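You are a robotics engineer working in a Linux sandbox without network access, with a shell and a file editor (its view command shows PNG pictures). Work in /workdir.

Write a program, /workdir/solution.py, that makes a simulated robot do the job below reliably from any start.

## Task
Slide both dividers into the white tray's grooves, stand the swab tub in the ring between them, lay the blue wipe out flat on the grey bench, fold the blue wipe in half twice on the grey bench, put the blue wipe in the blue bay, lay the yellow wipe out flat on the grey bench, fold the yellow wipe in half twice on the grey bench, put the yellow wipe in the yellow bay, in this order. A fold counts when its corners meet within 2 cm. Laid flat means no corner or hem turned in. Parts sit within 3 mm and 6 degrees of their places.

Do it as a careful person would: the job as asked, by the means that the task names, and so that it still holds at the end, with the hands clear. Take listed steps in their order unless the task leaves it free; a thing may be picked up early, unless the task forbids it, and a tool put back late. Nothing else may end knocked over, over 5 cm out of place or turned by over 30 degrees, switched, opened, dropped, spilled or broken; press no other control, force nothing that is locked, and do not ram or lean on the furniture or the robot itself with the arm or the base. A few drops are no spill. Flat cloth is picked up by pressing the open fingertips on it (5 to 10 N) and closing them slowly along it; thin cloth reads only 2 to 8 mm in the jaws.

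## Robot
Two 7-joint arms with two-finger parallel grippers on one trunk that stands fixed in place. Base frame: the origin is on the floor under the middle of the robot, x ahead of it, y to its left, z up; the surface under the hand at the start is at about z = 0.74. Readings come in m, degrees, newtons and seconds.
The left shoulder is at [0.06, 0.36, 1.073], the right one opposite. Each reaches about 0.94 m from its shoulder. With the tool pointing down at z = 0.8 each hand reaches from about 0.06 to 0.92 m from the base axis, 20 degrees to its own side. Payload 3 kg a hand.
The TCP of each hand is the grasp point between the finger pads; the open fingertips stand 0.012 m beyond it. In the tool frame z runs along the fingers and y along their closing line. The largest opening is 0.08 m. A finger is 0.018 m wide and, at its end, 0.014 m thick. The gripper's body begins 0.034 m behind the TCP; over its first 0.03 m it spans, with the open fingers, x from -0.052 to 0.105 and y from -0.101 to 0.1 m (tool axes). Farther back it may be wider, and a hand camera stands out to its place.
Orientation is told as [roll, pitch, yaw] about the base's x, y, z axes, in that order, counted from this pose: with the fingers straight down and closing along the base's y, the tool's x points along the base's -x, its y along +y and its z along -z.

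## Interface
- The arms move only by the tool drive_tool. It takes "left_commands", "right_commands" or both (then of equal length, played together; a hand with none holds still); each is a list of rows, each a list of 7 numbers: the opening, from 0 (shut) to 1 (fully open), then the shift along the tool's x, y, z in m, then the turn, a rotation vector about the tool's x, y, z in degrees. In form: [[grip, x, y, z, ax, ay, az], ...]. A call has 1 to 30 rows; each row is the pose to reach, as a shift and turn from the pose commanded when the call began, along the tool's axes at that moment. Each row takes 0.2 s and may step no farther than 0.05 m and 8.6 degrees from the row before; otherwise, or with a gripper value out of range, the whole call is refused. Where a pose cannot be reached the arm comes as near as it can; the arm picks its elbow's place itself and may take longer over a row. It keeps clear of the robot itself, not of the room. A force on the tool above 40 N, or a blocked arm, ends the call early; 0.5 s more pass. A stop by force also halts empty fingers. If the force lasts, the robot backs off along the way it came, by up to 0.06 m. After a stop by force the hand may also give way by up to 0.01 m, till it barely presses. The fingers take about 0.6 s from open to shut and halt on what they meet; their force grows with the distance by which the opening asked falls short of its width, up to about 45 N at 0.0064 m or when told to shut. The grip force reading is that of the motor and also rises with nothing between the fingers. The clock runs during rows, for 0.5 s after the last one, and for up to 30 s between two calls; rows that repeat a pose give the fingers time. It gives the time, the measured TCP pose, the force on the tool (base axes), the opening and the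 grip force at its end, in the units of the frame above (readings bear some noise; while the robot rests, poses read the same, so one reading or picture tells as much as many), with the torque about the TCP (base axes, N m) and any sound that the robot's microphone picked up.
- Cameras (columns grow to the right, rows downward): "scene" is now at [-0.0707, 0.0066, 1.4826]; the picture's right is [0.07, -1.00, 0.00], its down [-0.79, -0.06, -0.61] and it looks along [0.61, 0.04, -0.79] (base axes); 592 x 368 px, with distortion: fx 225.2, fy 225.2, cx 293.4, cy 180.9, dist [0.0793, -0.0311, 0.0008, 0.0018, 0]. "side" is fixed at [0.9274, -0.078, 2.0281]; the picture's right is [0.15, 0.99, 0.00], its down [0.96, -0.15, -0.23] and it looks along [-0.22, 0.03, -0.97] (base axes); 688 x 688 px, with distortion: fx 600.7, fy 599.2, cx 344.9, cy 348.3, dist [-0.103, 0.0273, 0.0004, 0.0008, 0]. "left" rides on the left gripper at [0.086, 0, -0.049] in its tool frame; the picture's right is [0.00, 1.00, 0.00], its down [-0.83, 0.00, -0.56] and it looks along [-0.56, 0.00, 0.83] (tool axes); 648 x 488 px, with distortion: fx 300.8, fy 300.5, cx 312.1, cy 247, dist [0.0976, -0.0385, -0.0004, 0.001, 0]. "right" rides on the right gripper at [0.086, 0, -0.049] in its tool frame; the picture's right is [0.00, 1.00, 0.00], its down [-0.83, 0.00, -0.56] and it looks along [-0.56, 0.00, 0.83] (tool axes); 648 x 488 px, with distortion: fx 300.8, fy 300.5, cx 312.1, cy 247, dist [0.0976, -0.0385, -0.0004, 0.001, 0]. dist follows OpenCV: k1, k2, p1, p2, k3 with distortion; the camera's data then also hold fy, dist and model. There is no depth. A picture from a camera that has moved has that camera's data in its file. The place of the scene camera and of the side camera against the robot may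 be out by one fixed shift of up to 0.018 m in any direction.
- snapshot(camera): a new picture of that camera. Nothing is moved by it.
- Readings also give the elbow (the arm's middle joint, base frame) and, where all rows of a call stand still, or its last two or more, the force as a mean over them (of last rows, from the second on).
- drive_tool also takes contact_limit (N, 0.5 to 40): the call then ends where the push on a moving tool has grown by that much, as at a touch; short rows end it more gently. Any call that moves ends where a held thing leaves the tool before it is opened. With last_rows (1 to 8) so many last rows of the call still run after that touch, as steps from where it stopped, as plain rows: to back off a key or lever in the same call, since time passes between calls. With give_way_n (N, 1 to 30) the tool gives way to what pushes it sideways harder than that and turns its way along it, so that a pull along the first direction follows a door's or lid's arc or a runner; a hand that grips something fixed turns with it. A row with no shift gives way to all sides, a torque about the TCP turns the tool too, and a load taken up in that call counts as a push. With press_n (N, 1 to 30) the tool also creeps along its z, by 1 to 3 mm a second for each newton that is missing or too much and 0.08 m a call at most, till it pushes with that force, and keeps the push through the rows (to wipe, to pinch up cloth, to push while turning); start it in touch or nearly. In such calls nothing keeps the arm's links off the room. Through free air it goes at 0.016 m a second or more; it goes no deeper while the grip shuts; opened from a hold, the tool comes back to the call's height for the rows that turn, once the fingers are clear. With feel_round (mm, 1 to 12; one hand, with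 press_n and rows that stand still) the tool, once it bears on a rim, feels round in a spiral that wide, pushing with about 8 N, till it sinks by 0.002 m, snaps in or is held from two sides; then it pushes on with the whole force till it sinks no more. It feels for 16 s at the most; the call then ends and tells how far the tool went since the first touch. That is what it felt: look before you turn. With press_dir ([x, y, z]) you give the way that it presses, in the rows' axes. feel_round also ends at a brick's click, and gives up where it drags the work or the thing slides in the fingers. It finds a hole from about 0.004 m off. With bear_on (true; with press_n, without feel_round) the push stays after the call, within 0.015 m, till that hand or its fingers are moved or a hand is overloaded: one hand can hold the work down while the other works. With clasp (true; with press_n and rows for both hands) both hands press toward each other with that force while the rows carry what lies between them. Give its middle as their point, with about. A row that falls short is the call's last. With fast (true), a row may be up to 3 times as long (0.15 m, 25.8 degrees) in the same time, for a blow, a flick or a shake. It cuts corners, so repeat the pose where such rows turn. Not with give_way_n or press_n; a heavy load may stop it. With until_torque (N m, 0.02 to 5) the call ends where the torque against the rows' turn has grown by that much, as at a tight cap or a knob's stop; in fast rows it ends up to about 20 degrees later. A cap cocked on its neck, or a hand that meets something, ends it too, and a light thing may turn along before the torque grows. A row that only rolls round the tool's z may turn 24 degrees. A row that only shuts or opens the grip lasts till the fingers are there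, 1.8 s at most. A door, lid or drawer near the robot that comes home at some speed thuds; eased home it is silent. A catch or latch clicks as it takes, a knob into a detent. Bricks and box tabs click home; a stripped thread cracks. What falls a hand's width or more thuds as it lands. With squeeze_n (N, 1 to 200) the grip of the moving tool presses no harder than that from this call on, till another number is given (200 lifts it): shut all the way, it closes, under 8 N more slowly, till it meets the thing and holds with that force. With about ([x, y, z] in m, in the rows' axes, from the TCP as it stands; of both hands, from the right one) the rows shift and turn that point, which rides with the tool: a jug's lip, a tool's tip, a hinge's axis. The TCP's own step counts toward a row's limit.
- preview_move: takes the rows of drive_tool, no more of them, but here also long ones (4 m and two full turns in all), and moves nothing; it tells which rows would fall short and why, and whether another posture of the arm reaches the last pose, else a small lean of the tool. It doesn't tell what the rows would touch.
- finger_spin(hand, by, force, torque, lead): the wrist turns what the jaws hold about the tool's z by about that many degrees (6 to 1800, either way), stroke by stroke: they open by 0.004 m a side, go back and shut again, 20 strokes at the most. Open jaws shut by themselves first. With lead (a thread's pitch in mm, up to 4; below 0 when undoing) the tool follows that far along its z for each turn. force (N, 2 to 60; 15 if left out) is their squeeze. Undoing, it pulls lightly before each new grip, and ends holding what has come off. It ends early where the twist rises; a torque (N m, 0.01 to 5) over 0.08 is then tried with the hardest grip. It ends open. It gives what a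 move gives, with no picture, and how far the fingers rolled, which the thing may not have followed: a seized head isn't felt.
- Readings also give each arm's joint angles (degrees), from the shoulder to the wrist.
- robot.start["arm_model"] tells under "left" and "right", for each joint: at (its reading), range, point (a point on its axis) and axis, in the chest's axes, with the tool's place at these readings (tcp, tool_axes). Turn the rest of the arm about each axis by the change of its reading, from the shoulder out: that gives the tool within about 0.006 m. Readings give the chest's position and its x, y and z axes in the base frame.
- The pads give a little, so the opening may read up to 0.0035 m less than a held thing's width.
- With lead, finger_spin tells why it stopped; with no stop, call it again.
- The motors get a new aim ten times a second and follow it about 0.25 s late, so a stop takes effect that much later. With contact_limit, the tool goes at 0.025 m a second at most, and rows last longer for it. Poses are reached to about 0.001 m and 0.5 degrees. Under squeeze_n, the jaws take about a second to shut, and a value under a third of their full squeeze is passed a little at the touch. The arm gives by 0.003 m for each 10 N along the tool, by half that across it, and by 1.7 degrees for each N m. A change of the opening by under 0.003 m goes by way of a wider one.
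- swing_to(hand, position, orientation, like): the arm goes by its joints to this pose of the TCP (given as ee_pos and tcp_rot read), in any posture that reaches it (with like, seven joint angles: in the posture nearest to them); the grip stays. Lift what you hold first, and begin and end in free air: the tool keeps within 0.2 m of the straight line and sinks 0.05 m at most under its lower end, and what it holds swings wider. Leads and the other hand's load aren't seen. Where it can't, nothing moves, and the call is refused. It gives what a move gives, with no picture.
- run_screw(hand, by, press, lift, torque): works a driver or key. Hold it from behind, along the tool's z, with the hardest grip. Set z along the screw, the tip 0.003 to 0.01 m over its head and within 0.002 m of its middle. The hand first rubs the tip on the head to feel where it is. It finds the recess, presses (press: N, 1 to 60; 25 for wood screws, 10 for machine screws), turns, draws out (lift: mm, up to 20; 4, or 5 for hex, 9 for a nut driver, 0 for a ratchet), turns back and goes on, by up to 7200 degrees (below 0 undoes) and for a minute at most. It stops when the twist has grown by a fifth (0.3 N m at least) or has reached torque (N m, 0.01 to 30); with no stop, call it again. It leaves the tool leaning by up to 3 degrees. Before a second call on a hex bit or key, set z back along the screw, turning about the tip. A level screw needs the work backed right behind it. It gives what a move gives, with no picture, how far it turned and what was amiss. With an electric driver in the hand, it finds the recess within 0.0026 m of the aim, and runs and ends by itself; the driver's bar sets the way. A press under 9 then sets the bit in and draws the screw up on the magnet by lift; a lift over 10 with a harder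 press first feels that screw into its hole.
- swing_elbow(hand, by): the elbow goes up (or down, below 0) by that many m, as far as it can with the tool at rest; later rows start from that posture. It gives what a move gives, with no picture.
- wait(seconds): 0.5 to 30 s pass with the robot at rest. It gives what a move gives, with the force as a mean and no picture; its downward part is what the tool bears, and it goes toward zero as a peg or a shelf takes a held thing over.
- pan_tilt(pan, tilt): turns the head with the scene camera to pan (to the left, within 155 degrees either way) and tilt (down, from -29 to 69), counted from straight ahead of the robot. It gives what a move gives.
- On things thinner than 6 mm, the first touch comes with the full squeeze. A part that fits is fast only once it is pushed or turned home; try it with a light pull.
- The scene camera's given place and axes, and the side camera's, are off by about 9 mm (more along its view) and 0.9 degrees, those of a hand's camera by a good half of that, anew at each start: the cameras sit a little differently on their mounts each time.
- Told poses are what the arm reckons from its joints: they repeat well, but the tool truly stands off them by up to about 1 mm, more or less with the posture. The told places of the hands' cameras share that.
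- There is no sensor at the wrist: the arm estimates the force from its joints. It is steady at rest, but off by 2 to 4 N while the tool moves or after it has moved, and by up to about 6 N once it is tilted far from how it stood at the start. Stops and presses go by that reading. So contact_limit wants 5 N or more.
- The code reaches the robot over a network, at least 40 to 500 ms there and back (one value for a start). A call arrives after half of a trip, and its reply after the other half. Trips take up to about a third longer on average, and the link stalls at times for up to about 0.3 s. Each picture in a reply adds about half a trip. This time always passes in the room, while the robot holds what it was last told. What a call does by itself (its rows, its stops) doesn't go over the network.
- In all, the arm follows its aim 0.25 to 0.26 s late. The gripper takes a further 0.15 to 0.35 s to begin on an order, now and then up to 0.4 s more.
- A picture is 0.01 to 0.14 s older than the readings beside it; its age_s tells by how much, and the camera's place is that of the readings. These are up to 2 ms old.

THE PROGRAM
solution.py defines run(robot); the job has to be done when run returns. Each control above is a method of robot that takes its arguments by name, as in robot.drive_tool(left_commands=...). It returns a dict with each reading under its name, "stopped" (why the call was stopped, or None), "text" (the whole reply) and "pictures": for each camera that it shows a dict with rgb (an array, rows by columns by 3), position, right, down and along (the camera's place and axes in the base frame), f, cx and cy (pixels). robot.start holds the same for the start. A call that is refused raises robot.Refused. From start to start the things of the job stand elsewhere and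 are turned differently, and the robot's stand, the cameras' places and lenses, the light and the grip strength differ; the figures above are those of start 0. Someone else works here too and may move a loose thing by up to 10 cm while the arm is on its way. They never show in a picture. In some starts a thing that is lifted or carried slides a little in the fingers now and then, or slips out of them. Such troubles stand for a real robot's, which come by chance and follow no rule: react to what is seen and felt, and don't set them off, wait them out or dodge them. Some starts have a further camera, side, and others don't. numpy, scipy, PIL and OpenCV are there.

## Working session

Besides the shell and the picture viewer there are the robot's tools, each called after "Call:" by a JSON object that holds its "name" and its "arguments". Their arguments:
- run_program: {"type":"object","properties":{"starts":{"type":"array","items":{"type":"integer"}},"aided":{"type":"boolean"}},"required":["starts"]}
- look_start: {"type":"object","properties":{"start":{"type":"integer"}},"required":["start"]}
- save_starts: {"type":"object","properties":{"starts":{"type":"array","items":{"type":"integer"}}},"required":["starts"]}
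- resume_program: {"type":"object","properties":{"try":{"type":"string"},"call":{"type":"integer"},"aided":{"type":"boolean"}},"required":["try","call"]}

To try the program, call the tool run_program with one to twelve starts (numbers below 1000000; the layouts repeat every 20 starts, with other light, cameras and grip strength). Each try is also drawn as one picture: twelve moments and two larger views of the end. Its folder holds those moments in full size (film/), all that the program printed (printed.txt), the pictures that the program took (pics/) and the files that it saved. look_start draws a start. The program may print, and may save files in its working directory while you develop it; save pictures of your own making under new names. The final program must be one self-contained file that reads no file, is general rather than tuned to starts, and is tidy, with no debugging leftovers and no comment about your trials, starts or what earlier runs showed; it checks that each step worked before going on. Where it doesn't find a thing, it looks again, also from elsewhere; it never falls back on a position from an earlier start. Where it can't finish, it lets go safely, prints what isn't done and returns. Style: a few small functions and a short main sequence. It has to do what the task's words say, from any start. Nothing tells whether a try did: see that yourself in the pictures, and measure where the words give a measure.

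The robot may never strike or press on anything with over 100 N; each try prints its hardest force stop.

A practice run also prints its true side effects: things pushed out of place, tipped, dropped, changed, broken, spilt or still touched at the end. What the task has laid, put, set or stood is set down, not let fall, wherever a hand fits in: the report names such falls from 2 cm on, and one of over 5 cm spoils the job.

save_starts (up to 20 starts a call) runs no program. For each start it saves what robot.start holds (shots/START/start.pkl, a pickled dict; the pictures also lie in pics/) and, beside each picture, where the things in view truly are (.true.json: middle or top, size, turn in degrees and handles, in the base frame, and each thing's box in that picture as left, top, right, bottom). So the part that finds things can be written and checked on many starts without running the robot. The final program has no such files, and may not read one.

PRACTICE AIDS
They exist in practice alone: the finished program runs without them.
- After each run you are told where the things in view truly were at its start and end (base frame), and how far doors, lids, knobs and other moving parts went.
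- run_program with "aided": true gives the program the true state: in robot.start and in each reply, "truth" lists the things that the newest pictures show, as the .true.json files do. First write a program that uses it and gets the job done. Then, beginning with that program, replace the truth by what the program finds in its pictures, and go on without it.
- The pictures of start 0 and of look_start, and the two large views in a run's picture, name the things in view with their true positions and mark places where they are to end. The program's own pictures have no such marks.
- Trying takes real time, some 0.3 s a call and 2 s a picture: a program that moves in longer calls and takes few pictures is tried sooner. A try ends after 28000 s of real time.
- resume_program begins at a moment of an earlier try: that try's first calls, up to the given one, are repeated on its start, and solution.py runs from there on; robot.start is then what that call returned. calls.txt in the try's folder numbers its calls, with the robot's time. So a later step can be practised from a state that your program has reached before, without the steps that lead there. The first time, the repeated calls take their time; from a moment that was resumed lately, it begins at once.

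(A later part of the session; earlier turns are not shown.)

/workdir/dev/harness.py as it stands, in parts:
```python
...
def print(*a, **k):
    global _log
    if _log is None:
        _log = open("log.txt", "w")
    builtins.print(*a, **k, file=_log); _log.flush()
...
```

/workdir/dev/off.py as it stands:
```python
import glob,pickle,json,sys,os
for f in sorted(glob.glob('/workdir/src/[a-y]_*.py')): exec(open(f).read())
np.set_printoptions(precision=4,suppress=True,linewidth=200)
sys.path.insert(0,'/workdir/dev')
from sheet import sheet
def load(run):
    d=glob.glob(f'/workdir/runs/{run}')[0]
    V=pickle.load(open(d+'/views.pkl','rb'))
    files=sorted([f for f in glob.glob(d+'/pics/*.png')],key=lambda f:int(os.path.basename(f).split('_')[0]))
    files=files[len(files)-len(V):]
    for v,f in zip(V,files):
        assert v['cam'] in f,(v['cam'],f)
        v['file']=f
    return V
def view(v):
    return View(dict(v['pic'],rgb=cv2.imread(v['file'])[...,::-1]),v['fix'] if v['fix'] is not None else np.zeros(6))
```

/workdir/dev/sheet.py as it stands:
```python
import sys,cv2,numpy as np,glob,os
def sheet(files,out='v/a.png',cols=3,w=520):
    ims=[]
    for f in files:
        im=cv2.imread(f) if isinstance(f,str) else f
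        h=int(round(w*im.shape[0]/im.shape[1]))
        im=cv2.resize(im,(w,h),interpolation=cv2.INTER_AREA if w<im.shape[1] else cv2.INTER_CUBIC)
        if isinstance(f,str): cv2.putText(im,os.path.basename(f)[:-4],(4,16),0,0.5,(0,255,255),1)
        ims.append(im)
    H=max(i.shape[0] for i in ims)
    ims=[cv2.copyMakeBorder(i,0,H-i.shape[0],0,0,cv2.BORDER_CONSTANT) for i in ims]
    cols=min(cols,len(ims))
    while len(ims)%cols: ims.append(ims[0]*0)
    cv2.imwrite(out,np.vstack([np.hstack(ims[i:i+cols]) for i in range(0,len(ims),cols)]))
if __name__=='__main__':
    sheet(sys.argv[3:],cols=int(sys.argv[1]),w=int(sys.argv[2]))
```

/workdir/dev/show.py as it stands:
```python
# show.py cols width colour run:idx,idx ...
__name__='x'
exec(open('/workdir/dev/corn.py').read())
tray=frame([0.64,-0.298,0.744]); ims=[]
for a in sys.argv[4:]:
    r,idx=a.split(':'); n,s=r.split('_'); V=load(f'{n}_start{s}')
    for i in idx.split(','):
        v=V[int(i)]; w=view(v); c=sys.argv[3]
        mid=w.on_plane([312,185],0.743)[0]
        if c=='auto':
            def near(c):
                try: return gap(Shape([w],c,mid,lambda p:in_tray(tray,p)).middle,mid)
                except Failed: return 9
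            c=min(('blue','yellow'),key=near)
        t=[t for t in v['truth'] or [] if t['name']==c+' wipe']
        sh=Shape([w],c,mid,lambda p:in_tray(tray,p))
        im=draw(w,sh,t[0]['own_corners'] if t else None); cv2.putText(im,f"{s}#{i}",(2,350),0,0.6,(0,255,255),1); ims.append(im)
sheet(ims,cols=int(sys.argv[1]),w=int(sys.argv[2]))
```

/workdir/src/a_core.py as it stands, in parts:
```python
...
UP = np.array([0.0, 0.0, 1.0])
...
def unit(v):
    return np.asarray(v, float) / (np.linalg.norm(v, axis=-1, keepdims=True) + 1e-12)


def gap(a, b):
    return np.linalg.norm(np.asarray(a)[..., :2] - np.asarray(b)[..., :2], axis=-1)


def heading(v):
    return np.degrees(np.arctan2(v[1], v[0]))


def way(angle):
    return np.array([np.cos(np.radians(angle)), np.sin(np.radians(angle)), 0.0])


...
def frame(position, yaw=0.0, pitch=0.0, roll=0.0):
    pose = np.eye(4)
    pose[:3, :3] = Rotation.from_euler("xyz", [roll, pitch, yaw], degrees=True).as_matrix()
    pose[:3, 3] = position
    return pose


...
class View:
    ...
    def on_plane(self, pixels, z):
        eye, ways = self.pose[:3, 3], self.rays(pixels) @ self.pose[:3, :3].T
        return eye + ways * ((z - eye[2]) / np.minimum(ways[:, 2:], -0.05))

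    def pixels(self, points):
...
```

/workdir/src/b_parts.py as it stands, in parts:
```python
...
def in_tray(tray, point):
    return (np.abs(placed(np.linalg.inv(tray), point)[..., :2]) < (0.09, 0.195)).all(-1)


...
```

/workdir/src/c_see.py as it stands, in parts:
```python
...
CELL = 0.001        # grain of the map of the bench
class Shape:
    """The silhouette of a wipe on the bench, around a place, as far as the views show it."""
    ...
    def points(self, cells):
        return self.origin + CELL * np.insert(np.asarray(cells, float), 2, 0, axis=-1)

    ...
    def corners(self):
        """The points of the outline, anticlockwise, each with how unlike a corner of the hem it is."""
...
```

Call:
{"name": "run_program", "arguments": {"starts": [0,1,2,3,4,5,7,9,14,16,17,18], "aided": true}}

```text
start 0: the program ran to its end; ended at 46 s after 33 calls; force stops 0; side effects: none; picture: runs/018_start0/film.png
truly, at the start (base frame, m): red divider middle [0.792, -0.352, 0.774], turned -83.0 degrees; red divider middle [0.836, -0.346, 0.774], turned -83.0 degrees; swab tub middle [0.794, -0.056, 0.785], turned -125.0 degrees; blue wipe middle [0.674, 0.419, 0.758], its own corners [[0.61, 0.477, 0.741], [0.615, 0.39, 0.741], [0.664, 0.314, 0.741], [0.759, 0.481, 0.745]], 32% lying open; grey bench top [0.62, 0.052, 0.74], turned -90.0 degrees; blue bay top [0.64, -0.187, 0.744], turned 180.0 degrees; yellow wipe middle [0.702, 0.123, 0.755], its own corners [[0.743, 0.062, 0.741], [0.78, 0.173, 0.764], [0.65, 0.233, 0.741], [0.632, 0.016, 0.745]], 43% lying open; yellow bay top [0.64, -0.409, 0.744], turned 180.0 degrees; white tray middle [0.64, -0.298, 0.762], turned 180.0 degrees; black slotted rest middle [0.814, -0.349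, 0.75], turned -83.0 degrees
truly, at the end (base frame, m): red divider middle [0.792, -0.352, 0.774], turned -83.0 degrees; red divider middle [0.836, -0.346, 0.774], turned -83.0 degrees; swab tub middle [0.794, -0.056, 0.785], turned -125.0 degrees; blue wipe middle [0.435, 0.118, 0.749], its own corners [[0.503, 0.214, 0.742], [0.36, 0.181, 0.742], [0.356, -0.019, 0.741], [0.571, 0.087, 0.747]], 56% lying open; grey bench top [0.62, 0.052, 0.74], turned -90.0 degrees; blue bay top [0.64, -0.187, 0.744], turned 180.0 degrees; yellow wipe middle [0.694, 0.115, 0.755], its own corners [[0.746, 0.063, 0.741], [0.777, 0.181, 0.759], [0.579, 0.18, 0.741], [0.644, -0.003, 0.744]], 44% lying open; yellow bay top [0.64, -0.409, 0.744], turned 180.0 degrees; white tray middle [0.64, -0.298, 0.762], turned 180.0 degrees; black slotted rest middle [0.814, -0.349, 0.75], turned -83.0 degrees
real 74 elbows [0.38, -0.361]

start 1: the program ran to its end; ended at 48 s after 33 calls; force stops 0; side effects: none; picture: runs/018_start1/film.png
truly, at the start (base frame, m): red divider middle [0.843, -0.231, 0.774], turned -113.0 degrees; red divider middle [0.883, -0.248, 0.774], turned -113.0 degrees; swab tub middle [0.779, -0.055, 0.785], turned -73.0 degrees; blue wipe middle [0.677, 0.401, 0.758], its own corners [[0.597, 0.415, 0.741], [0.633, 0.354, 0.741], [0.696, 0.306, 0.741], [0.733, 0.494, 0.746]], 33% lying open; grey bench top [0.62, 0.052, 0.74], turned -90.0 degrees; blue bay top [0.64, -0.187, 0.744], turned 180.0 degrees; yellow wipe middle [0.753, 0.086, 0.755], its own corners [[0.783, 0.037, 0.743], [0.818, 0.166, 0.741], [0.717, 0.175, 0.741], [0.715, -0.03, 0.746]], 39% lying open; yellow bay top [0.64, -0.409, 0.744], turned 180.0 degrees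; white tray middle [0.64, -0.298, 0.762], turned 180.0 degrees; black slotted rest middle [0.863, -0.239, 0.75], turned -113.0 degrees
truly, at the end (base frame, m): red divider middle [0.843, -0.231, 0.774], turned -113.0 degrees; red divider middle [0.883, -0.248, 0.774], turned -113.0 degrees; swab tub middle [0.779, -0.055, 0.785], turned -73.0 degrees; blue wipe middle [0.48, 0.081, 0.75], its own corners [[0.622, 0.071, 0.742], [0.513, 0.179, 0.741], [0.367, 0.157, 0.741], [0.444, -0.053, 0.745]], 60% lying open; grey bench top [0.62, 0.052, 0.74], turned -90.0 degrees; blue bay top [0.64, -0.187, 0.744], turned 180.0 degrees; yellow wipe middle [0.753, 0.086, 0.755], its own corners [[0.783, 0.037, 0.743], [0.818, 0.166, 0.741], [0.717, 0.175, 0.741], [0.715, -0.03, 0.746]], 39% lying open; yellow bay top [0.64, -0.409, 0.744], turned 180.0 degrees; white tray middle [0.64, -0.298, 0.762], turned 180.0 degrees; black slotted rest middle [0.863, -0.239, 0.75], turned -113.0 degrees
real 78 elbows [0.379, -0.3592]

start 2: the program ran to its end; ended at 39 s after 27 calls; force stops 0; side effects: none; picture: runs/018_start2/film.png
truly, at the start (base frame, m): red divider middle [0.787, -0.265, 0.774], turned -75.0 degrees; red divider middle [0.83, -0.254, 0.774], turned -75.0 degrees; swab tub middle [0.857, -0.039, 0.785], turned -138.0 degrees; blue wipe middle [0.616, 0.391, 0.757], its own corners [[0.575, 0.424, 0.741], [0.547, 0.365, 0.759], [0.615, 0.264, 0.741], [0.724, 0.431, 0.746]], 37% lying open; grey bench top [0.62, 0.052, 0.74], turned -90.0 degrees; blue bay top [0.64, -0.187, 0.744], turned 180.0 degrees; yellow wipe middle [0.771, 0.077, 0.754], its own corners [[0.806, 0.043, 0.742], [0.837, 0.151, 0.751], [0.709,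 0.172, 0.741], [0.714, -0.045, 0.744]], 46% lying open; yellow bay top [0.64, -0.409, 0.744], turned 180.0 degrees; white tray middle [0.64, -0.298, 0.762], turned 180.0 degrees; black slotted rest middle [0.809, -0.259, 0.75], turned -75.0 degrees
truly, at the end (base frame, m): red divider middle [0.787, -0.265, 0.774], turned -75.0 degrees; red divider middle [0.83, -0.254, 0.774], turned -75.0 degrees; swab tub middle [0.857, -0.039, 0.785], turned -138.0 degrees; blue wipe middle [0.49, 0.076, 0.75], its own corners [[0.605, 0.07, 0.742], [0.605, 0.132, 0.741], [0.383, 0.19, 0.741], [0.405, -0.047, 0.745]], 62% lying open; grey bench top [0.62, 0.052, 0.74], turned -90.0 degrees; blue bay top [0.64, -0.187, 0.744], turned 180.0 degrees; yellow wipe middle [0.771, 0.077, 0.754], its own corners [[0.806, 0.043, 0.742], [0.837, 0.151, 0.751], [0.709, 0.172, 0.741], [0.714, -0.045, 0.744]], 46% lying open; yellow bay top [0.64, -0.409, 0.744], turned 180.0 degrees; white tray middle [0.64, -0.298, 0.762], turned 180.0 degrees; black slotted rest middle [0.809, -0.259, 0.75], turned -75.0 degrees
real 70 elbows [0.422, -0.3609]

start 3: the program ran to its end; ended at 32 s after 27 calls; force stops 0; side effects: none; picture: runs/018_start3/film.png
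truly, at the start (base frame, m): red divider middle [0.795, -0.312, 0.774], turned -95.0 degrees; red divider middle [0.838, -0.316, 0.774], turned -95.0 degrees; swab tub middle [0.788, -0.166, 0.785], turned 70.0 degrees; blue wipe middle [0.693, 0.393, 0.76], its own corners [[0.632, 0.452, 0.741], [0.615, 0.366, 0.741], [0.679, 0.309, 0.741], [0.775, 0.453, 0.745]], 32% lying open; grey bench top [0.62, 0.052, 0.74], turned -90.0 degrees; blue bay top [0.64, -0.187, 0.744], turned 180.0 degrees; yellow wipe middle [0.723, 0.1, 0.756], its own corners [[0.755, 0.064, 0.741], [0.803, 0.145, 0.779], [0.685, 0.211, 0.741], [0.63, 0.01, 0.743]], 42% lying open; yellow bay top [0.64, -0.409, 0.744], turned 180.0 degrees; white tray middle [0.64, -0.298, 0.762], turned 180.0 degrees; black slotted rest middle [0.817, -0.314, 0.75], turned -95.0 degrees
truly, at the end (base frame, m): red divider middle [0.795, -0.312, 0.774], turned -95.0 degrees; red divider middle [0.838, -0.316, 0.774], turned -95.0 degrees; swab tub middle [0.788, -0.166, 0.785], turned 70.0 degrees; blue wipe middle [0.481, 0.083, 0.752], its own corners [[0.57, 0.033, 0.741], [0.562, 0.132, 0.755], [0.386, 0.195, 0.741], [0.436, -0.029, 0.745]], 47% lying open; grey bench top [0.62, 0.052, 0.74], turned -90.0 degrees; blue bay top [0.64, -0.187, 0.744], turned 180.0 degrees; yellow wipe middle [0.723, 0.1, 0.756], its own corners [[0.755, 0.064, 0.741], [0.803, 0.145, 0.779], [0.685, 0.211, 0.741], [0.63, 0.01, 0.743]], 42% lying open; yellow bay top [0.64, -0.409, 0.744], turned 180.0 degrees; white tray middle [0.64, -0.298, 0.762], turned 180.0 degrees; black slotted rest middle [0.817, -0.314, 0.75], turned -95.0 degrees
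real 64 elbows [0.375, -0.3611]

start 4: the program ran to its end; ended at 42 s after 33 calls; force stops 0; side effects: none; picture: runs/018_start4/film.png
truly, at the start (base frame, m): red divider middle [0.839, -0.273, 0.774], turned -86.0 degrees; red divider middle [0.883, -0.27, 0.774], turned -86.0 degrees; swab tub middle [0.773, -0.015, 0.785], turned -66.0 degrees; blue wipe middle [0.641, 0.398, 0.76], its own corners [[0.567, 0.417, 0.742], [0.586, 0.33, 0.741], [0.659, 0.294, 0.741], [0.713, 0.483, 0.745]], 36% lying open; grey bench top [0.62, 0.052, 0.74], turned -90.0 degrees; blue bay top [0.64, -0.187, 0.744], turned 180.0 degrees; yellow wipe middle [0.701, 0.117, 0.753], its own corners [[0.721, 0.088, 0.747], [0.755, 0.193, 0.742], [0.653, 0.213, 0.741], [0.648, -0.001, 0.743]], 42% lying open; yellow bay top [0.64, -0.409, 0.744], turned 180.0 degrees; white tray middle [0.64, -0.298, 0.762], turned 180.0 degrees; black slotted rest middle [0.861, -0.272, 0.75], turned -86.0 degrees
truly, at the end (base frame, m): red divider middle [0.839, -0.273, 0.774], turned -86.0 degrees; red divider middle [0.883, -0.27, 0.774], turned -86.0 degrees; swab tub middle [0.773, -0.015, 0.785], turned -66.0 degrees; blue wipe middle [0.472, 0.105, 0.743], its own corners [[0.574, 0.246, 0.742], [0.332, 0.196, 0.742], [0.362, -0.03, 0.741], [0.605, 0.003, 0.745]], 94% lying open; grey bench top [0.62, 0.052, 0.74], turned -90.0 degrees; blue bay top [0.64, -0.187, 0.744], turned 180.0 degrees; yellow wipe middle [0.698, 0.098, 0.752], its own corners [[0.719, 0.089, 0.746], [0.756, 0.193, 0.741], [0.574, 0.073, 0.741], [0.694, -0.038, 0.743]], 46% lying open; yellow bay top [0.64, -0.409, 0.744], turned 180.0 degrees; white tray middle [0.64,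 -0.298, 0.762], turned 180.0 degrees; black slotted rest middle [0.861, -0.272, 0.75], turned -86.0 degrees
real 65 elbows [0.3709, -0.3611]

start 5: the program ran to its end; ended at 40 s after 33 calls; force stops 0; side effects: none; picture: runs/018_start5/film.png
truly, at the start (base frame, m): red divider middle [0.778, -0.306, 0.774], turned -83.0 degrees; red divider middle [0.821, -0.3, 0.774], turned -83.0 degrees; swab tub middle [0.869, -0.039, 0.785], turned -48.0 degrees; blue wipe middle [0.634, 0.424, 0.758], its own corners [[0.59, 0.472, 0.741], [0.557, 0.397, 0.741], [0.609, 0.329, 0.741], [0.739, 0.453, 0.745]], 35% lying open; grey bench top [0.62, 0.052, 0.74], turned -90.0 degrees; blue bay top [0.64, -0.187, 0.744], turned 180.0 degrees; yellow wipe middle [0.716, 0.099, 0.755], its own corners [[0.749, 0.073, 0.745], [0.762, 0.186, 0.769], [0.677, 0.194, 0.741], [0.667, -0.021, 0.743]], 40% lying open; yellow bay top [0.64, -0.409, 0.744], turned 180.0 degrees; white tray middle [0.64, -0.298, 0.762], turned 180.0 degrees; black slotted rest middle [0.799, -0.303, 0.75], turned -83.0 degrees
truly, at the end (base frame, m): red divider middle [0.778, -0.306, 0.774], turned -83.0 degrees; red divider middle [0.821, -0.3, 0.774], turned -83.0 degrees; swab tub middle [0.869, -0.039, 0.785], turned -48.0 degrees; blue wipe middle [0.478, 0.076, 0.747], its own corners [[0.632, 0.044, 0.743], [0.495, 0.18, 0.743], [0.384, 0.166, 0.741], [0.407, -0.055, 0.745]], 67% lying open; grey bench top [0.62, 0.052, 0.74], turned -90.0 degrees; blue bay top [0.64, -0.187, 0.744], turned 180.0 degrees; yellow wipe middle [0.716, 0.098, 0.755], its own corners [[0.749, 0.073, 0.745], [0.762, 0.186, 0.769], [0.677, 0.194, 0.741], [0.667, -0.021, 0.743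]], 40% lying open; yellow bay top [0.64, -0.409, 0.744], turned 180.0 degrees; white tray middle [0.64, -0.298, 0.762], turned 180.0 degrees; black slotted rest middle [0.799, -0.303, 0.75], turned -83.0 degrees
real 70 elbows [0.379, -0.3591]

start 7: the program ran to its end; ended at 45 s after 27 calls; force stops 0; side effects: none; picture: runs/018_start7/film.png
truly, at the start (base frame, m): red divider middle [0.805, -0.308, 0.774], turned -111.0 degrees; red divider middle [0.846, -0.324, 0.774], turned -111.0 degrees; swab tub middle [0.833, -0.005, 0.785], turned -55.0 degrees; blue wipe middle [0.664, 0.406, 0.757], its own corners [[0.613, 0.418, 0.741], [0.618, 0.336, 0.745], [0.721, 0.307, 0.744], [0.718, 0.497, 0.746]], 37% lying open; grey bench top [0.62, 0.052, 0.74], turned -90.0 degrees; blue bay top [0.64, -0.187, 0.744], turned 180.0 degrees; yellow wipe middle [0.735, 0.11, 0.755], its own corners [[0.754, 0.07, 0.741], [0.819, 0.146, 0.769], [0.664, 0.217, 0.741], [0.672, 0.008, 0.744]], 40% lying open; yellow bay top [0.64, -0.409, 0.744], turned 180.0 degrees; white tray middle [0.64, -0.298, 0.762], turned 180.0 degrees; black slotted rest middle [0.826, -0.316, 0.75], turned -111.0 degrees
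truly, at the end (base frame, m): red divider middle [0.805, -0.308, 0.774], turned -111.0 degrees; red divider middle [0.846, -0.324, 0.774], turned -111.0 degrees; swab tub middle [0.833, -0.005, 0.785], turned -55.0 degrees; blue wipe middle [0.497, 0.09, 0.749], its own corners [[0.626, 0.085, 0.743], [0.536, 0.198, 0.741], [0.388, 0.161, 0.741], [0.41, -0.031, 0.746]], 55% lying open; grey bench top [0.62, 0.052, 0.74], turned -90.0 degrees; blue bay top [0.64, -0.187, 0.744], turned 180.0 degrees; yellow wipe middle [0.725, 0.092, 0.754], its own corners [[0.754, 0.063, 0.741], [0.817, 0.147, 0.771], [0.594, 0.117, 0.741], [0.691, -0.025, 0.744]], 40% lying open; yellow bay top [0.64, -0.409, 0.744], turned 180.0 degrees; white tray middle [0.64, -0.298, 0.762], turned 180.0 degrees; black slotted rest middle [0.826, -0.316, 0.75], turned -111.0 degrees
real 77 elbows [0.443, -0.3613]

start 9: the program ran to its end; ended at 37 s after 27 calls; force stops 0; side effects: none; picture: runs/018_start9/film.png
truly, at the start (base frame, m): red divider middle [0.812, -0.229, 0.774], turned -108.0 degrees; red divider middle [0.854, -0.242, 0.774], turned -108.0 degrees; swab tub middle [0.752, -0.049, 0.785], turned 128.0 degrees; blue wipe middle [0.724, 0.392, 0.759], its own corners [[0.656, 0.408, 0.741], [0.681, 0.325, 0.741], [0.761, 0.298, 0.741], [0.769, 0.486, 0.745]], 33% lying open; grey bench top [0.62, 0.052, 0.74], turned -90.0 degrees; blue bay top [0.64, -0.187, 0.744], turned 180.0 degrees; yellow wipe middle [0.74, 0.113, 0.754], its own corners [[0.76, 0.07, 0.744], [0.802, 0.183, 0.76], [0.705, 0.212, 0.741], [0.695, 0.004, 0.747]], 38% lying open; yellow bay top [0.64, -0.409, 0.744], turned 180.0 degrees; white tray middle [0.64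, -0.298, 0.762], turned 180.0 degrees; black slotted rest middle [0.833, -0.235, 0.75], turned -108.0 degrees
truly, at the end (base frame, m): red divider middle [0.812, -0.229, 0.774], turned -108.0 degrees; red divider middle [0.854, -0.242, 0.774], turned -108.0 degrees; swab tub middle [0.752, -0.049, 0.785], turned 128.0 degrees; blue wipe middle [0.47, 0.12, 0.75], its own corners [[0.612, 0.147, 0.751], [0.443, 0.219, 0.741], [0.376, 0.184, 0.741], [0.441, -0.024, 0.745]], 59% lying open; grey bench top [0.62, 0.052, 0.74], turned -90.0 degrees; blue bay top [0.64, -0.187, 0.744], turned 180.0 degrees; yellow wipe middle [0.74, 0.113, 0.754], its own corners [[0.76, 0.07, 0.744], [0.802, 0.183, 0.76], [0.705, 0.212, 0.741], [0.695, 0.004, 0.747]], 38% lying open; yellow bay top [0.64, -0.409, 0.744], turned 180.0 degrees; white tray middle [0.64, -0.298, 0.762], turned 180.0 degrees; black slotted rest middle [0.833, -0.235, 0.75], turned -108.0 degrees
real 66 elbows [0.3772, -0.3589]

start 14: the program ran to its end; ended at 40 s after 33 calls; force stops 0; side effects: none; picture: runs/018_start14/film.png
truly, at the start (base frame, m): red divider middle [0.842, -0.238, 0.774], turned -85.0 degrees; red divider middle [0.886, -0.234, 0.774], turned -85.0 degrees; swab tub middle [0.733, -0.033, 0.785], turned 53.0 degrees; blue wipe middle [0.656, 0.395, 0.759], its own corners [[0.615, 0.438, 0.741], [0.584, 0.361, 0.741], [0.618, 0.308, 0.742], [0.752, 0.426, 0.746]], 33% lying open; grey bench top [0.62, 0.052, 0.74], turned -90.0 degrees; blue bay top [0.64, -0.187, 0.744], turned 180.0 degrees; yellow wipe middle [0.76, 0.086, 0.755], its own corners [[0.804, 0.049, 0.741], [0.815, 0.171, 0.746], [0.676, 0.15, 0.741], [0.748, -0.017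, 0.755]], 38% lying open; yellow bay top [0.64, -0.409, 0.744], turned 180.0 degrees; white tray middle [0.64, -0.298, 0.762], turned 180.0 degrees; black slotted rest middle [0.864, -0.236, 0.75], turned -85.0 degrees
truly, at the end (base frame, m): red divider middle [0.842, -0.238, 0.774], turned -85.0 degrees; red divider middle [0.886, -0.234, 0.774], turned -85.0 degrees; swab tub middle [0.733, -0.033, 0.785], turned 53.0 degrees; blue wipe middle [0.537, 0.213, 0.749], its own corners [[0.537, 0.3, 0.748], [0.421, 0.302, 0.741], [0.446, 0.079, 0.741], [0.676, 0.149, 0.746]], 67% lying open; grey bench top [0.62, 0.052, 0.74], turned -90.0 degrees; blue bay top [0.64, -0.187, 0.744], turned 180.0 degrees; yellow wipe middle [0.761, 0.086, 0.755], its own corners [[0.804, 0.049, 0.741], [0.815, 0.171, 0.746], [0.688, 0.151, 0.741], [0.748, -0.017, 0.755]], 37% lying open; yellow bay top [0.64, -0.409, 0.744], turned 180.0 degrees; white tray middle [0.64, -0.298, 0.762], turned 180.0 degrees; black slotted rest middle [0.864, -0.236, 0.75], turned -85.0 degrees
real 63 elbows [0.373, -0.361]

start 16: the program ran to its end; ended at 40 s after 33 calls; force stops 0; side effects: none; picture: runs/018_start16/film.png
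truly, at the start (base frame, m): red divider middle [0.796, -0.301, 0.774], turned -90.0 degrees; red divider middle [0.84, -0.301, 0.774], turned -90.0 degrees; swab tub middle [0.855, -0.048, 0.785], turned -7.0 degrees; blue wipe middle [0.686, 0.396, 0.759], its own corners [[0.643, 0.464, 0.741], [0.614, 0.391, 0.741], [0.625, 0.317, 0.741], [0.797, 0.415, 0.744]], 33% lying open; grey bench top [0.62, 0.052, 0.74], turned -90.0 degrees; blue bay top [0.64, -0.187, 0.744], turned 180.0 degrees; yellow wipe middle [0.732, 0.106, 0.754], its own corners [[0.76, 0.086, 0.741], [0.786, 0.18, 0.743], [0.654, 0.189, 0.741], [0.687, -0.017, 0.743]], 40% lying open; yellow bay top [0.64, -0.409, 0.744], turned 180.0 degrees; white tray middle [0.64, -0.298, 0.762], turned 180.0 degrees
truly, at the end (base frame, m): red divider middle [0.796, -0.301, 0.774], turned -90.0 degrees; red divider middle [0.84, -0.301, 0.774], turned -90.0 degrees; swab tub middle [0.855, -0.048, 0.785], turned -7.0 degrees; blue wipe middle [0.485, 0.099, 0.747], its own corners [[0.619, 0.077, 0.742], [0.581, 0.217, 0.742], [0.357, 0.192, 0.741], [0.409, -0.043, 0.744]], 76% lying open; grey bench top [0.62, 0.052, 0.74], turned -90.0 degrees; blue bay top [0.64, -0.187, 0.744], turned 180.0 degrees; yellow wipe middle [0.731, 0.105, 0.754], its own corners [[0.76, 0.086, 0.741], [0.786, 0.18, 0.743], [0.643, 0.184, 0.741], [0.687, -0.017, 0.743]], 39% lying open; yellow bay top [0.64, -0.409, 0.744], turned 180.0 degrees; white tray middle [0.64, -0.298, 0.762], turned 180.0 degrees; black slotted rest middle [0.818, -0.301, 0.75], turned -90.0 degrees
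real 67 elbows [0.3719, -0.3611]

start 17: the program ran to its end; ended at 39 s after 27 calls; force stops 0; side effects: none; picture: runs/018_start17/film.png
truly, at the start (base frame, m): red divider middle [0.856, -0.325, 0.774], turned -53.0 degrees; red divider middle [0.891, -0.299, 0.774], turned -53.0 degrees; swab tub middle [0.793, -0.125, 0.785], turned 86.0 degrees; blue wipe middle [0.652, 0.39, 0.758], its own corners [[0.584, 0.457, 0.741], [0.569, 0.367, 0.741], [0.661, 0.302, 0.743], [0.733, 0.456, 0.745]], 33% lying open; grey bench top [0.62, 0.052, 0.74], turned -90.0 degrees; blue bay top [0.64, -0.187, 0.744], turned 180.0 degrees; yellow wipe middle [0.72, 0.12, 0.757], its own corners [[0.754, 0.069, 0.743], [0.795, 0.185, 0.758], [0.707, 0.203, 0.741], [0.666, 0.018, 0.744]], 37% lying open; yellow bay top [0.64, -0.409, 0.744], turned 180.0 degrees; white tray middle [0.64, -0.298, 0.762], turned 180.0 degrees; black slotted rest middle [0.873, -0.312, 0.75], turned -53.0 degrees
truly, at the end (base frame, m): red divider middle [0.856, -0.325, 0.774], turned -53.0 degrees; red divider middle [0.891, -0.299, 0.774], turned -53.0 degrees; swab tub middle [0.793, -0.125, 0.785], turned 86.0 degrees; blue wipe middle [0.472, 0.11, 0.748], its own corners [[0.607, 0.163, 0.741], [0.43, 0.213, 0.741], [0.402, 0.149, 0.746], [0.455, -0.024, 0.745]], 55% lying open; grey bench top [0.62, 0.052, 0.74], turned -90.0 degrees; blue bay top [0.64, -0.187, 0.744], turned 180.0 degrees; yellow wipe middle [0.72, 0.12, 0.757], its own corners [[0.754, 0.069, 0.743], [0.795, 0.185, 0.758], [0.707, 0.203, 0.741], [0.666, 0.018, 0.744]], 37% lying open; yellow bay top [0.64, -0.409, 0.744], turned 180.0 degrees; white tray middle [0.64, -0.298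, 0.762], turned 180.0 degrees; black slotted rest middle [0.873, -0.312, 0.75], turned -53.0 degrees
real 72 elbows [0.4278, -0.3609]

start 18: the program ran to its end; ended at 35 s after 27 calls; force stops 0; side effects: none; picture: runs/018_start18/film.png
truly, at the start (base frame, m): red divider middle [0.795, -0.219, 0.774], turned -106.0 degrees; red divider middle [0.838, -0.232, 0.774], turned -106.0 degrees; swab tub middle [0.768, -0.033, 0.785], turned 166.0 degrees; blue wipe middle [0.593, 0.392, 0.759], its own corners [[0.52, 0.401, 0.741], [0.545, 0.333, 0.741], [0.597, 0.306, 0.741], [0.656, 0.477, 0.746]], 32% lying open; grey bench top [0.62, 0.052, 0.74], turned -90.0 degrees; blue bay top [0.64, -0.187, 0.744], turned 180.0 degrees; yellow wipe middle [0.724, 0.104, 0.756], its own corners [[0.761, 0.054, 0.742], [0.811, 0.145, 0.77], [0.66, 0.213, 0.741], [0.656, 0.001, 0.744]], 41% lying open; yellow bay top [0.64, -0.409, 0.744], turned 180.0 degrees; white tray middle [0.64, -0.298, 0.762], turned 180.0 degrees
truly, at the end (base frame, m): red divider middle [0.795, -0.219, 0.774], turned -106.0 degrees; red divider middle [0.838, -0.232, 0.774], turned -106.0 degrees; swab tub middle [0.768, -0.033, 0.785], turned 166.0 degrees; blue wipe middle [0.486, 0.088, 0.752], its own corners [[0.605, 0.128, 0.775], [0.478, 0.144, 0.741], [0.435, 0.169, 0.741], [0.459, -0.032, 0.746]], 41% lying open; grey bench top [0.62, 0.052, 0.74], turned -90.0 degrees; blue bay top [0.64, -0.187, 0.744], turned 180.0 degrees; yellow wipe middle [0.724, 0.104, 0.756], its own corners [[0.761, 0.054, 0.742], [0.811, 0.145, 0.77], [0.66, 0.213, 0.741], [0.656, 0.001, 0.744]], 41% lying open; yellow bay top [0.64, -0.409, 0.744], turned 180.0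 degrees; white tray middle [0.64, -0.298, 0.762], turned 180.0 degrees; black slotted rest middle [0.816, -0.225, 0.75], turned -106.0 degrees
real 65 elbows [0.3769, -0.3611]
```

```bash
cd /workdir && cat > seen.sh <<'E'
#!/bin/bash
# seen.sh run cols width colour max starts...
cd /workdir; r=$1; c=$2; w=$3; col=$4; n=$5; shift 5
python3 dev/show.py $c $w $col $(for s in "$@"; do echo ${r}_$s:$(grep -o "see#[0-9]*" runs/${r}_start$s/events.txt | cut -c5- | sed -n ${n}p | paste -sd,); done)
E
chmod +x seen.sh; ./seen.sh 018 9 210 blue 2,4 0 4 14 1 5 16 2 7 17 3 9 18; grep -h '!!' runs/018*/log.txt | sed 's/^\(\[[0-9]*\]\)[^!]*/\1/' | cut -c1-130 | head
```

```text
(no output)
```

View /workdir/v/a.png

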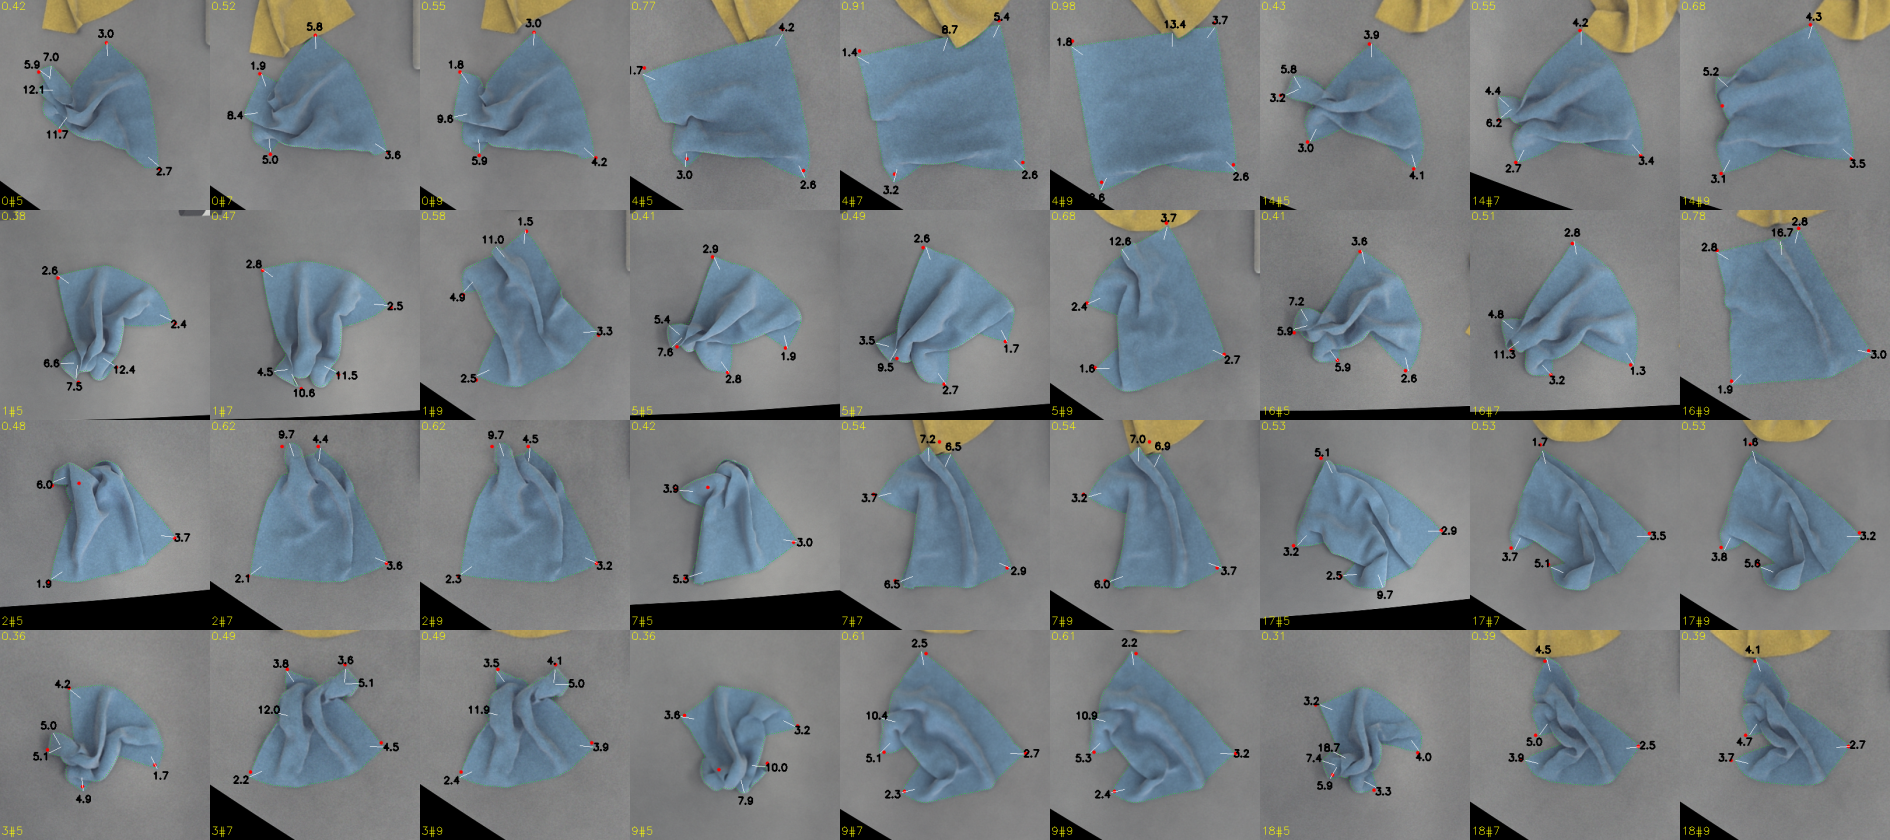

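```bash
cd /workdir && cat > dev/feat.py <<'E'
exec(open('/workdir/dev/off.py').read())
tray=frame([0.64,-0.298,0.744]); R=[]
for d in sorted(glob.glob('runs/01[678]*')):
    for n,v in enumerate(load(d[5:])):
        if v['cam']!='left' or (d[5:8]=='017' and not 9<=n<18): continue
        w=view(v); mid=w.on_plane([312,185],0.743)[0]
        T=[t for t in v['truth'] if 'own_corners' in t]
        if not T: continue
        t=min(T,key=lambda t:gap(t['centre'],mid)); C=np.array(t['own_corners'])
        try: sh=Shape([w],t['name'][:-5],mid,lambda p:in_tray(tray,p))
        except Failed: continue
        light=cv2.GaussianBlur(w.rgb.sum(2),(0,0),1)
        L=lambda P: np.log(cv2.remap(light,np.float32(w.pixels(P))[None],None,cv2.INTER_LINEAR,borderMode=1)[0])
        base=np.median(L(sh.points(np.argwhere(sh.mask)[::20,::-1])))
        for c in sh.corners():
            k=int(round(c.along/CELL)); at=lambda i:sh.rim.take(k+np.asarray(i),axis=0,mode='wrap')
            ang=lambda a,b:(heading(at(-b)-at(-a))-heading(at(b)-at(a)))%360
            def bow(n): return sum(np.ptp(at(s*np.arange(4,n))@np.cross(UP,unit(at(s*n)-at(s*4)))) for s in (1,-1))
            P=np.array([c.tip+r*way(heading(c.inward)+a) for r in np.arange(0.012,0.042,0.003) for a in range(-27,28,9)])
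            l=L(P)-base
            R.append([gap(C,c.tip).min()<0.009,c.flaw,ang(5,25),ang(0,10),ang(0,5),1000*bow(28),1000*bow(45),l.std(),l.mean()])
R=np.array(R,float); np.save('v/feat.npy',R)
for name,col in zip('flaw a25 a10 a5 bow28 bow45 lstd lmean'.split(),R.T[1:]):
    print(name,np.percentile(col[R[:,0]>0],[5,25,50,75,95]).round(2),np.percentile(col[(R[:,0]==0)&(R[:,1]<7)],[5,25,50,75,95]).round(2))
from scipy.optimize import minimize
X=np.c_[np.ones(len(R)),abs(R[:,2]-90),np.abs(R[:,3]-95),R[:,4],R[:,5],R[:,6],R[:,7],R[:,8]]; y=R[:,0]
for cols in ([0,1,2,3,4,5,6,7],[0,1,3,4,6],[0,1,3,4],[0,1,3,6],[0,1,2,6]):
    Z=X[:,cols]; sc=np.r_[1,Z.std(0)[1:]]
    r=minimize(lambda b:np.logaddexp(0,-(2*y-1)*(Z/sc@b)).mean(),np.zeros(len(cols))); s=Z/sc@r.x
    print(cols,round(r.fun,3),r.x/sc,'tp',(s[y>0]>0).sum(),'/',y.sum(),'fp',(s[y==0]>0).sum())
print('old tp',(R[y>0,1]<4.4).sum(),'fp',(R[y==0,1]<4.4).sum())
E
python3 dev/feat.py
```

```text
flaw [1.63 2.3  3.12 4.3  8.7 ] [1.74 3.16 4.62 6.25 6.85]
a25 [ 66.52  85.35  89.97  94.73 120.05] [ 75.85  85.44  92.79 105.55 120.95]
a10 [ 76.22  97.29 103.04 107.53 115.56] [ 94.73 102.86 109.57 119.81 130.55]
a5 [ 93.58 110.28 117.01 122.13 130.41] [106.3  116.86 124.94 136.97 146.78]
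bow28 [0.7  0.97 1.48 2.75 7.4 ] [0.71 1.39 2.27 3.4  5.69]
bow45 [ 1.08  1.84  3.44  9.47 16.94] [ 1.44  2.58  5.4  11.95 18.  ]
lstd [0.01 0.02 0.04 0.07 0.14] [0.02 0.03 0.06 0.09 0.16]
lmean [-0.11 -0.02  0.03  0.08  0.14] [-0.18 -0.05  0.01  0.07  0.12]
[0, 1, 2, 3, 4, 5, 6, 7] 0.495 [ 9.5416 -0.0113 -0.0336 -0.0648 -0.1396  0.0502 -8.8558  0.8985] tp 397 / 446.0 fp 118
[0, 1, 3, 4, 6] 0.502 [10.9662 -0.0186 -0.079  -0.0555 -7.7026] tp 402 / 446.0 fp 116
[0, 1, 3, 4] 0.508 [10.6789 -0.0226 -0.0788 -0.1111] tp 397 / 446.0 fp 122
[0, 1, 3, 6] 0.502 [11.051  -0.0228 -0.0801 -8.5278] tp 406 / 446.0 fp 115
[0, 1, 2, 6] 0.557 [ 2.1416 -0.0144 -0.0714 -7.2795] tp 393 / 446.0 fp 131
old tp 338 fp 90
```

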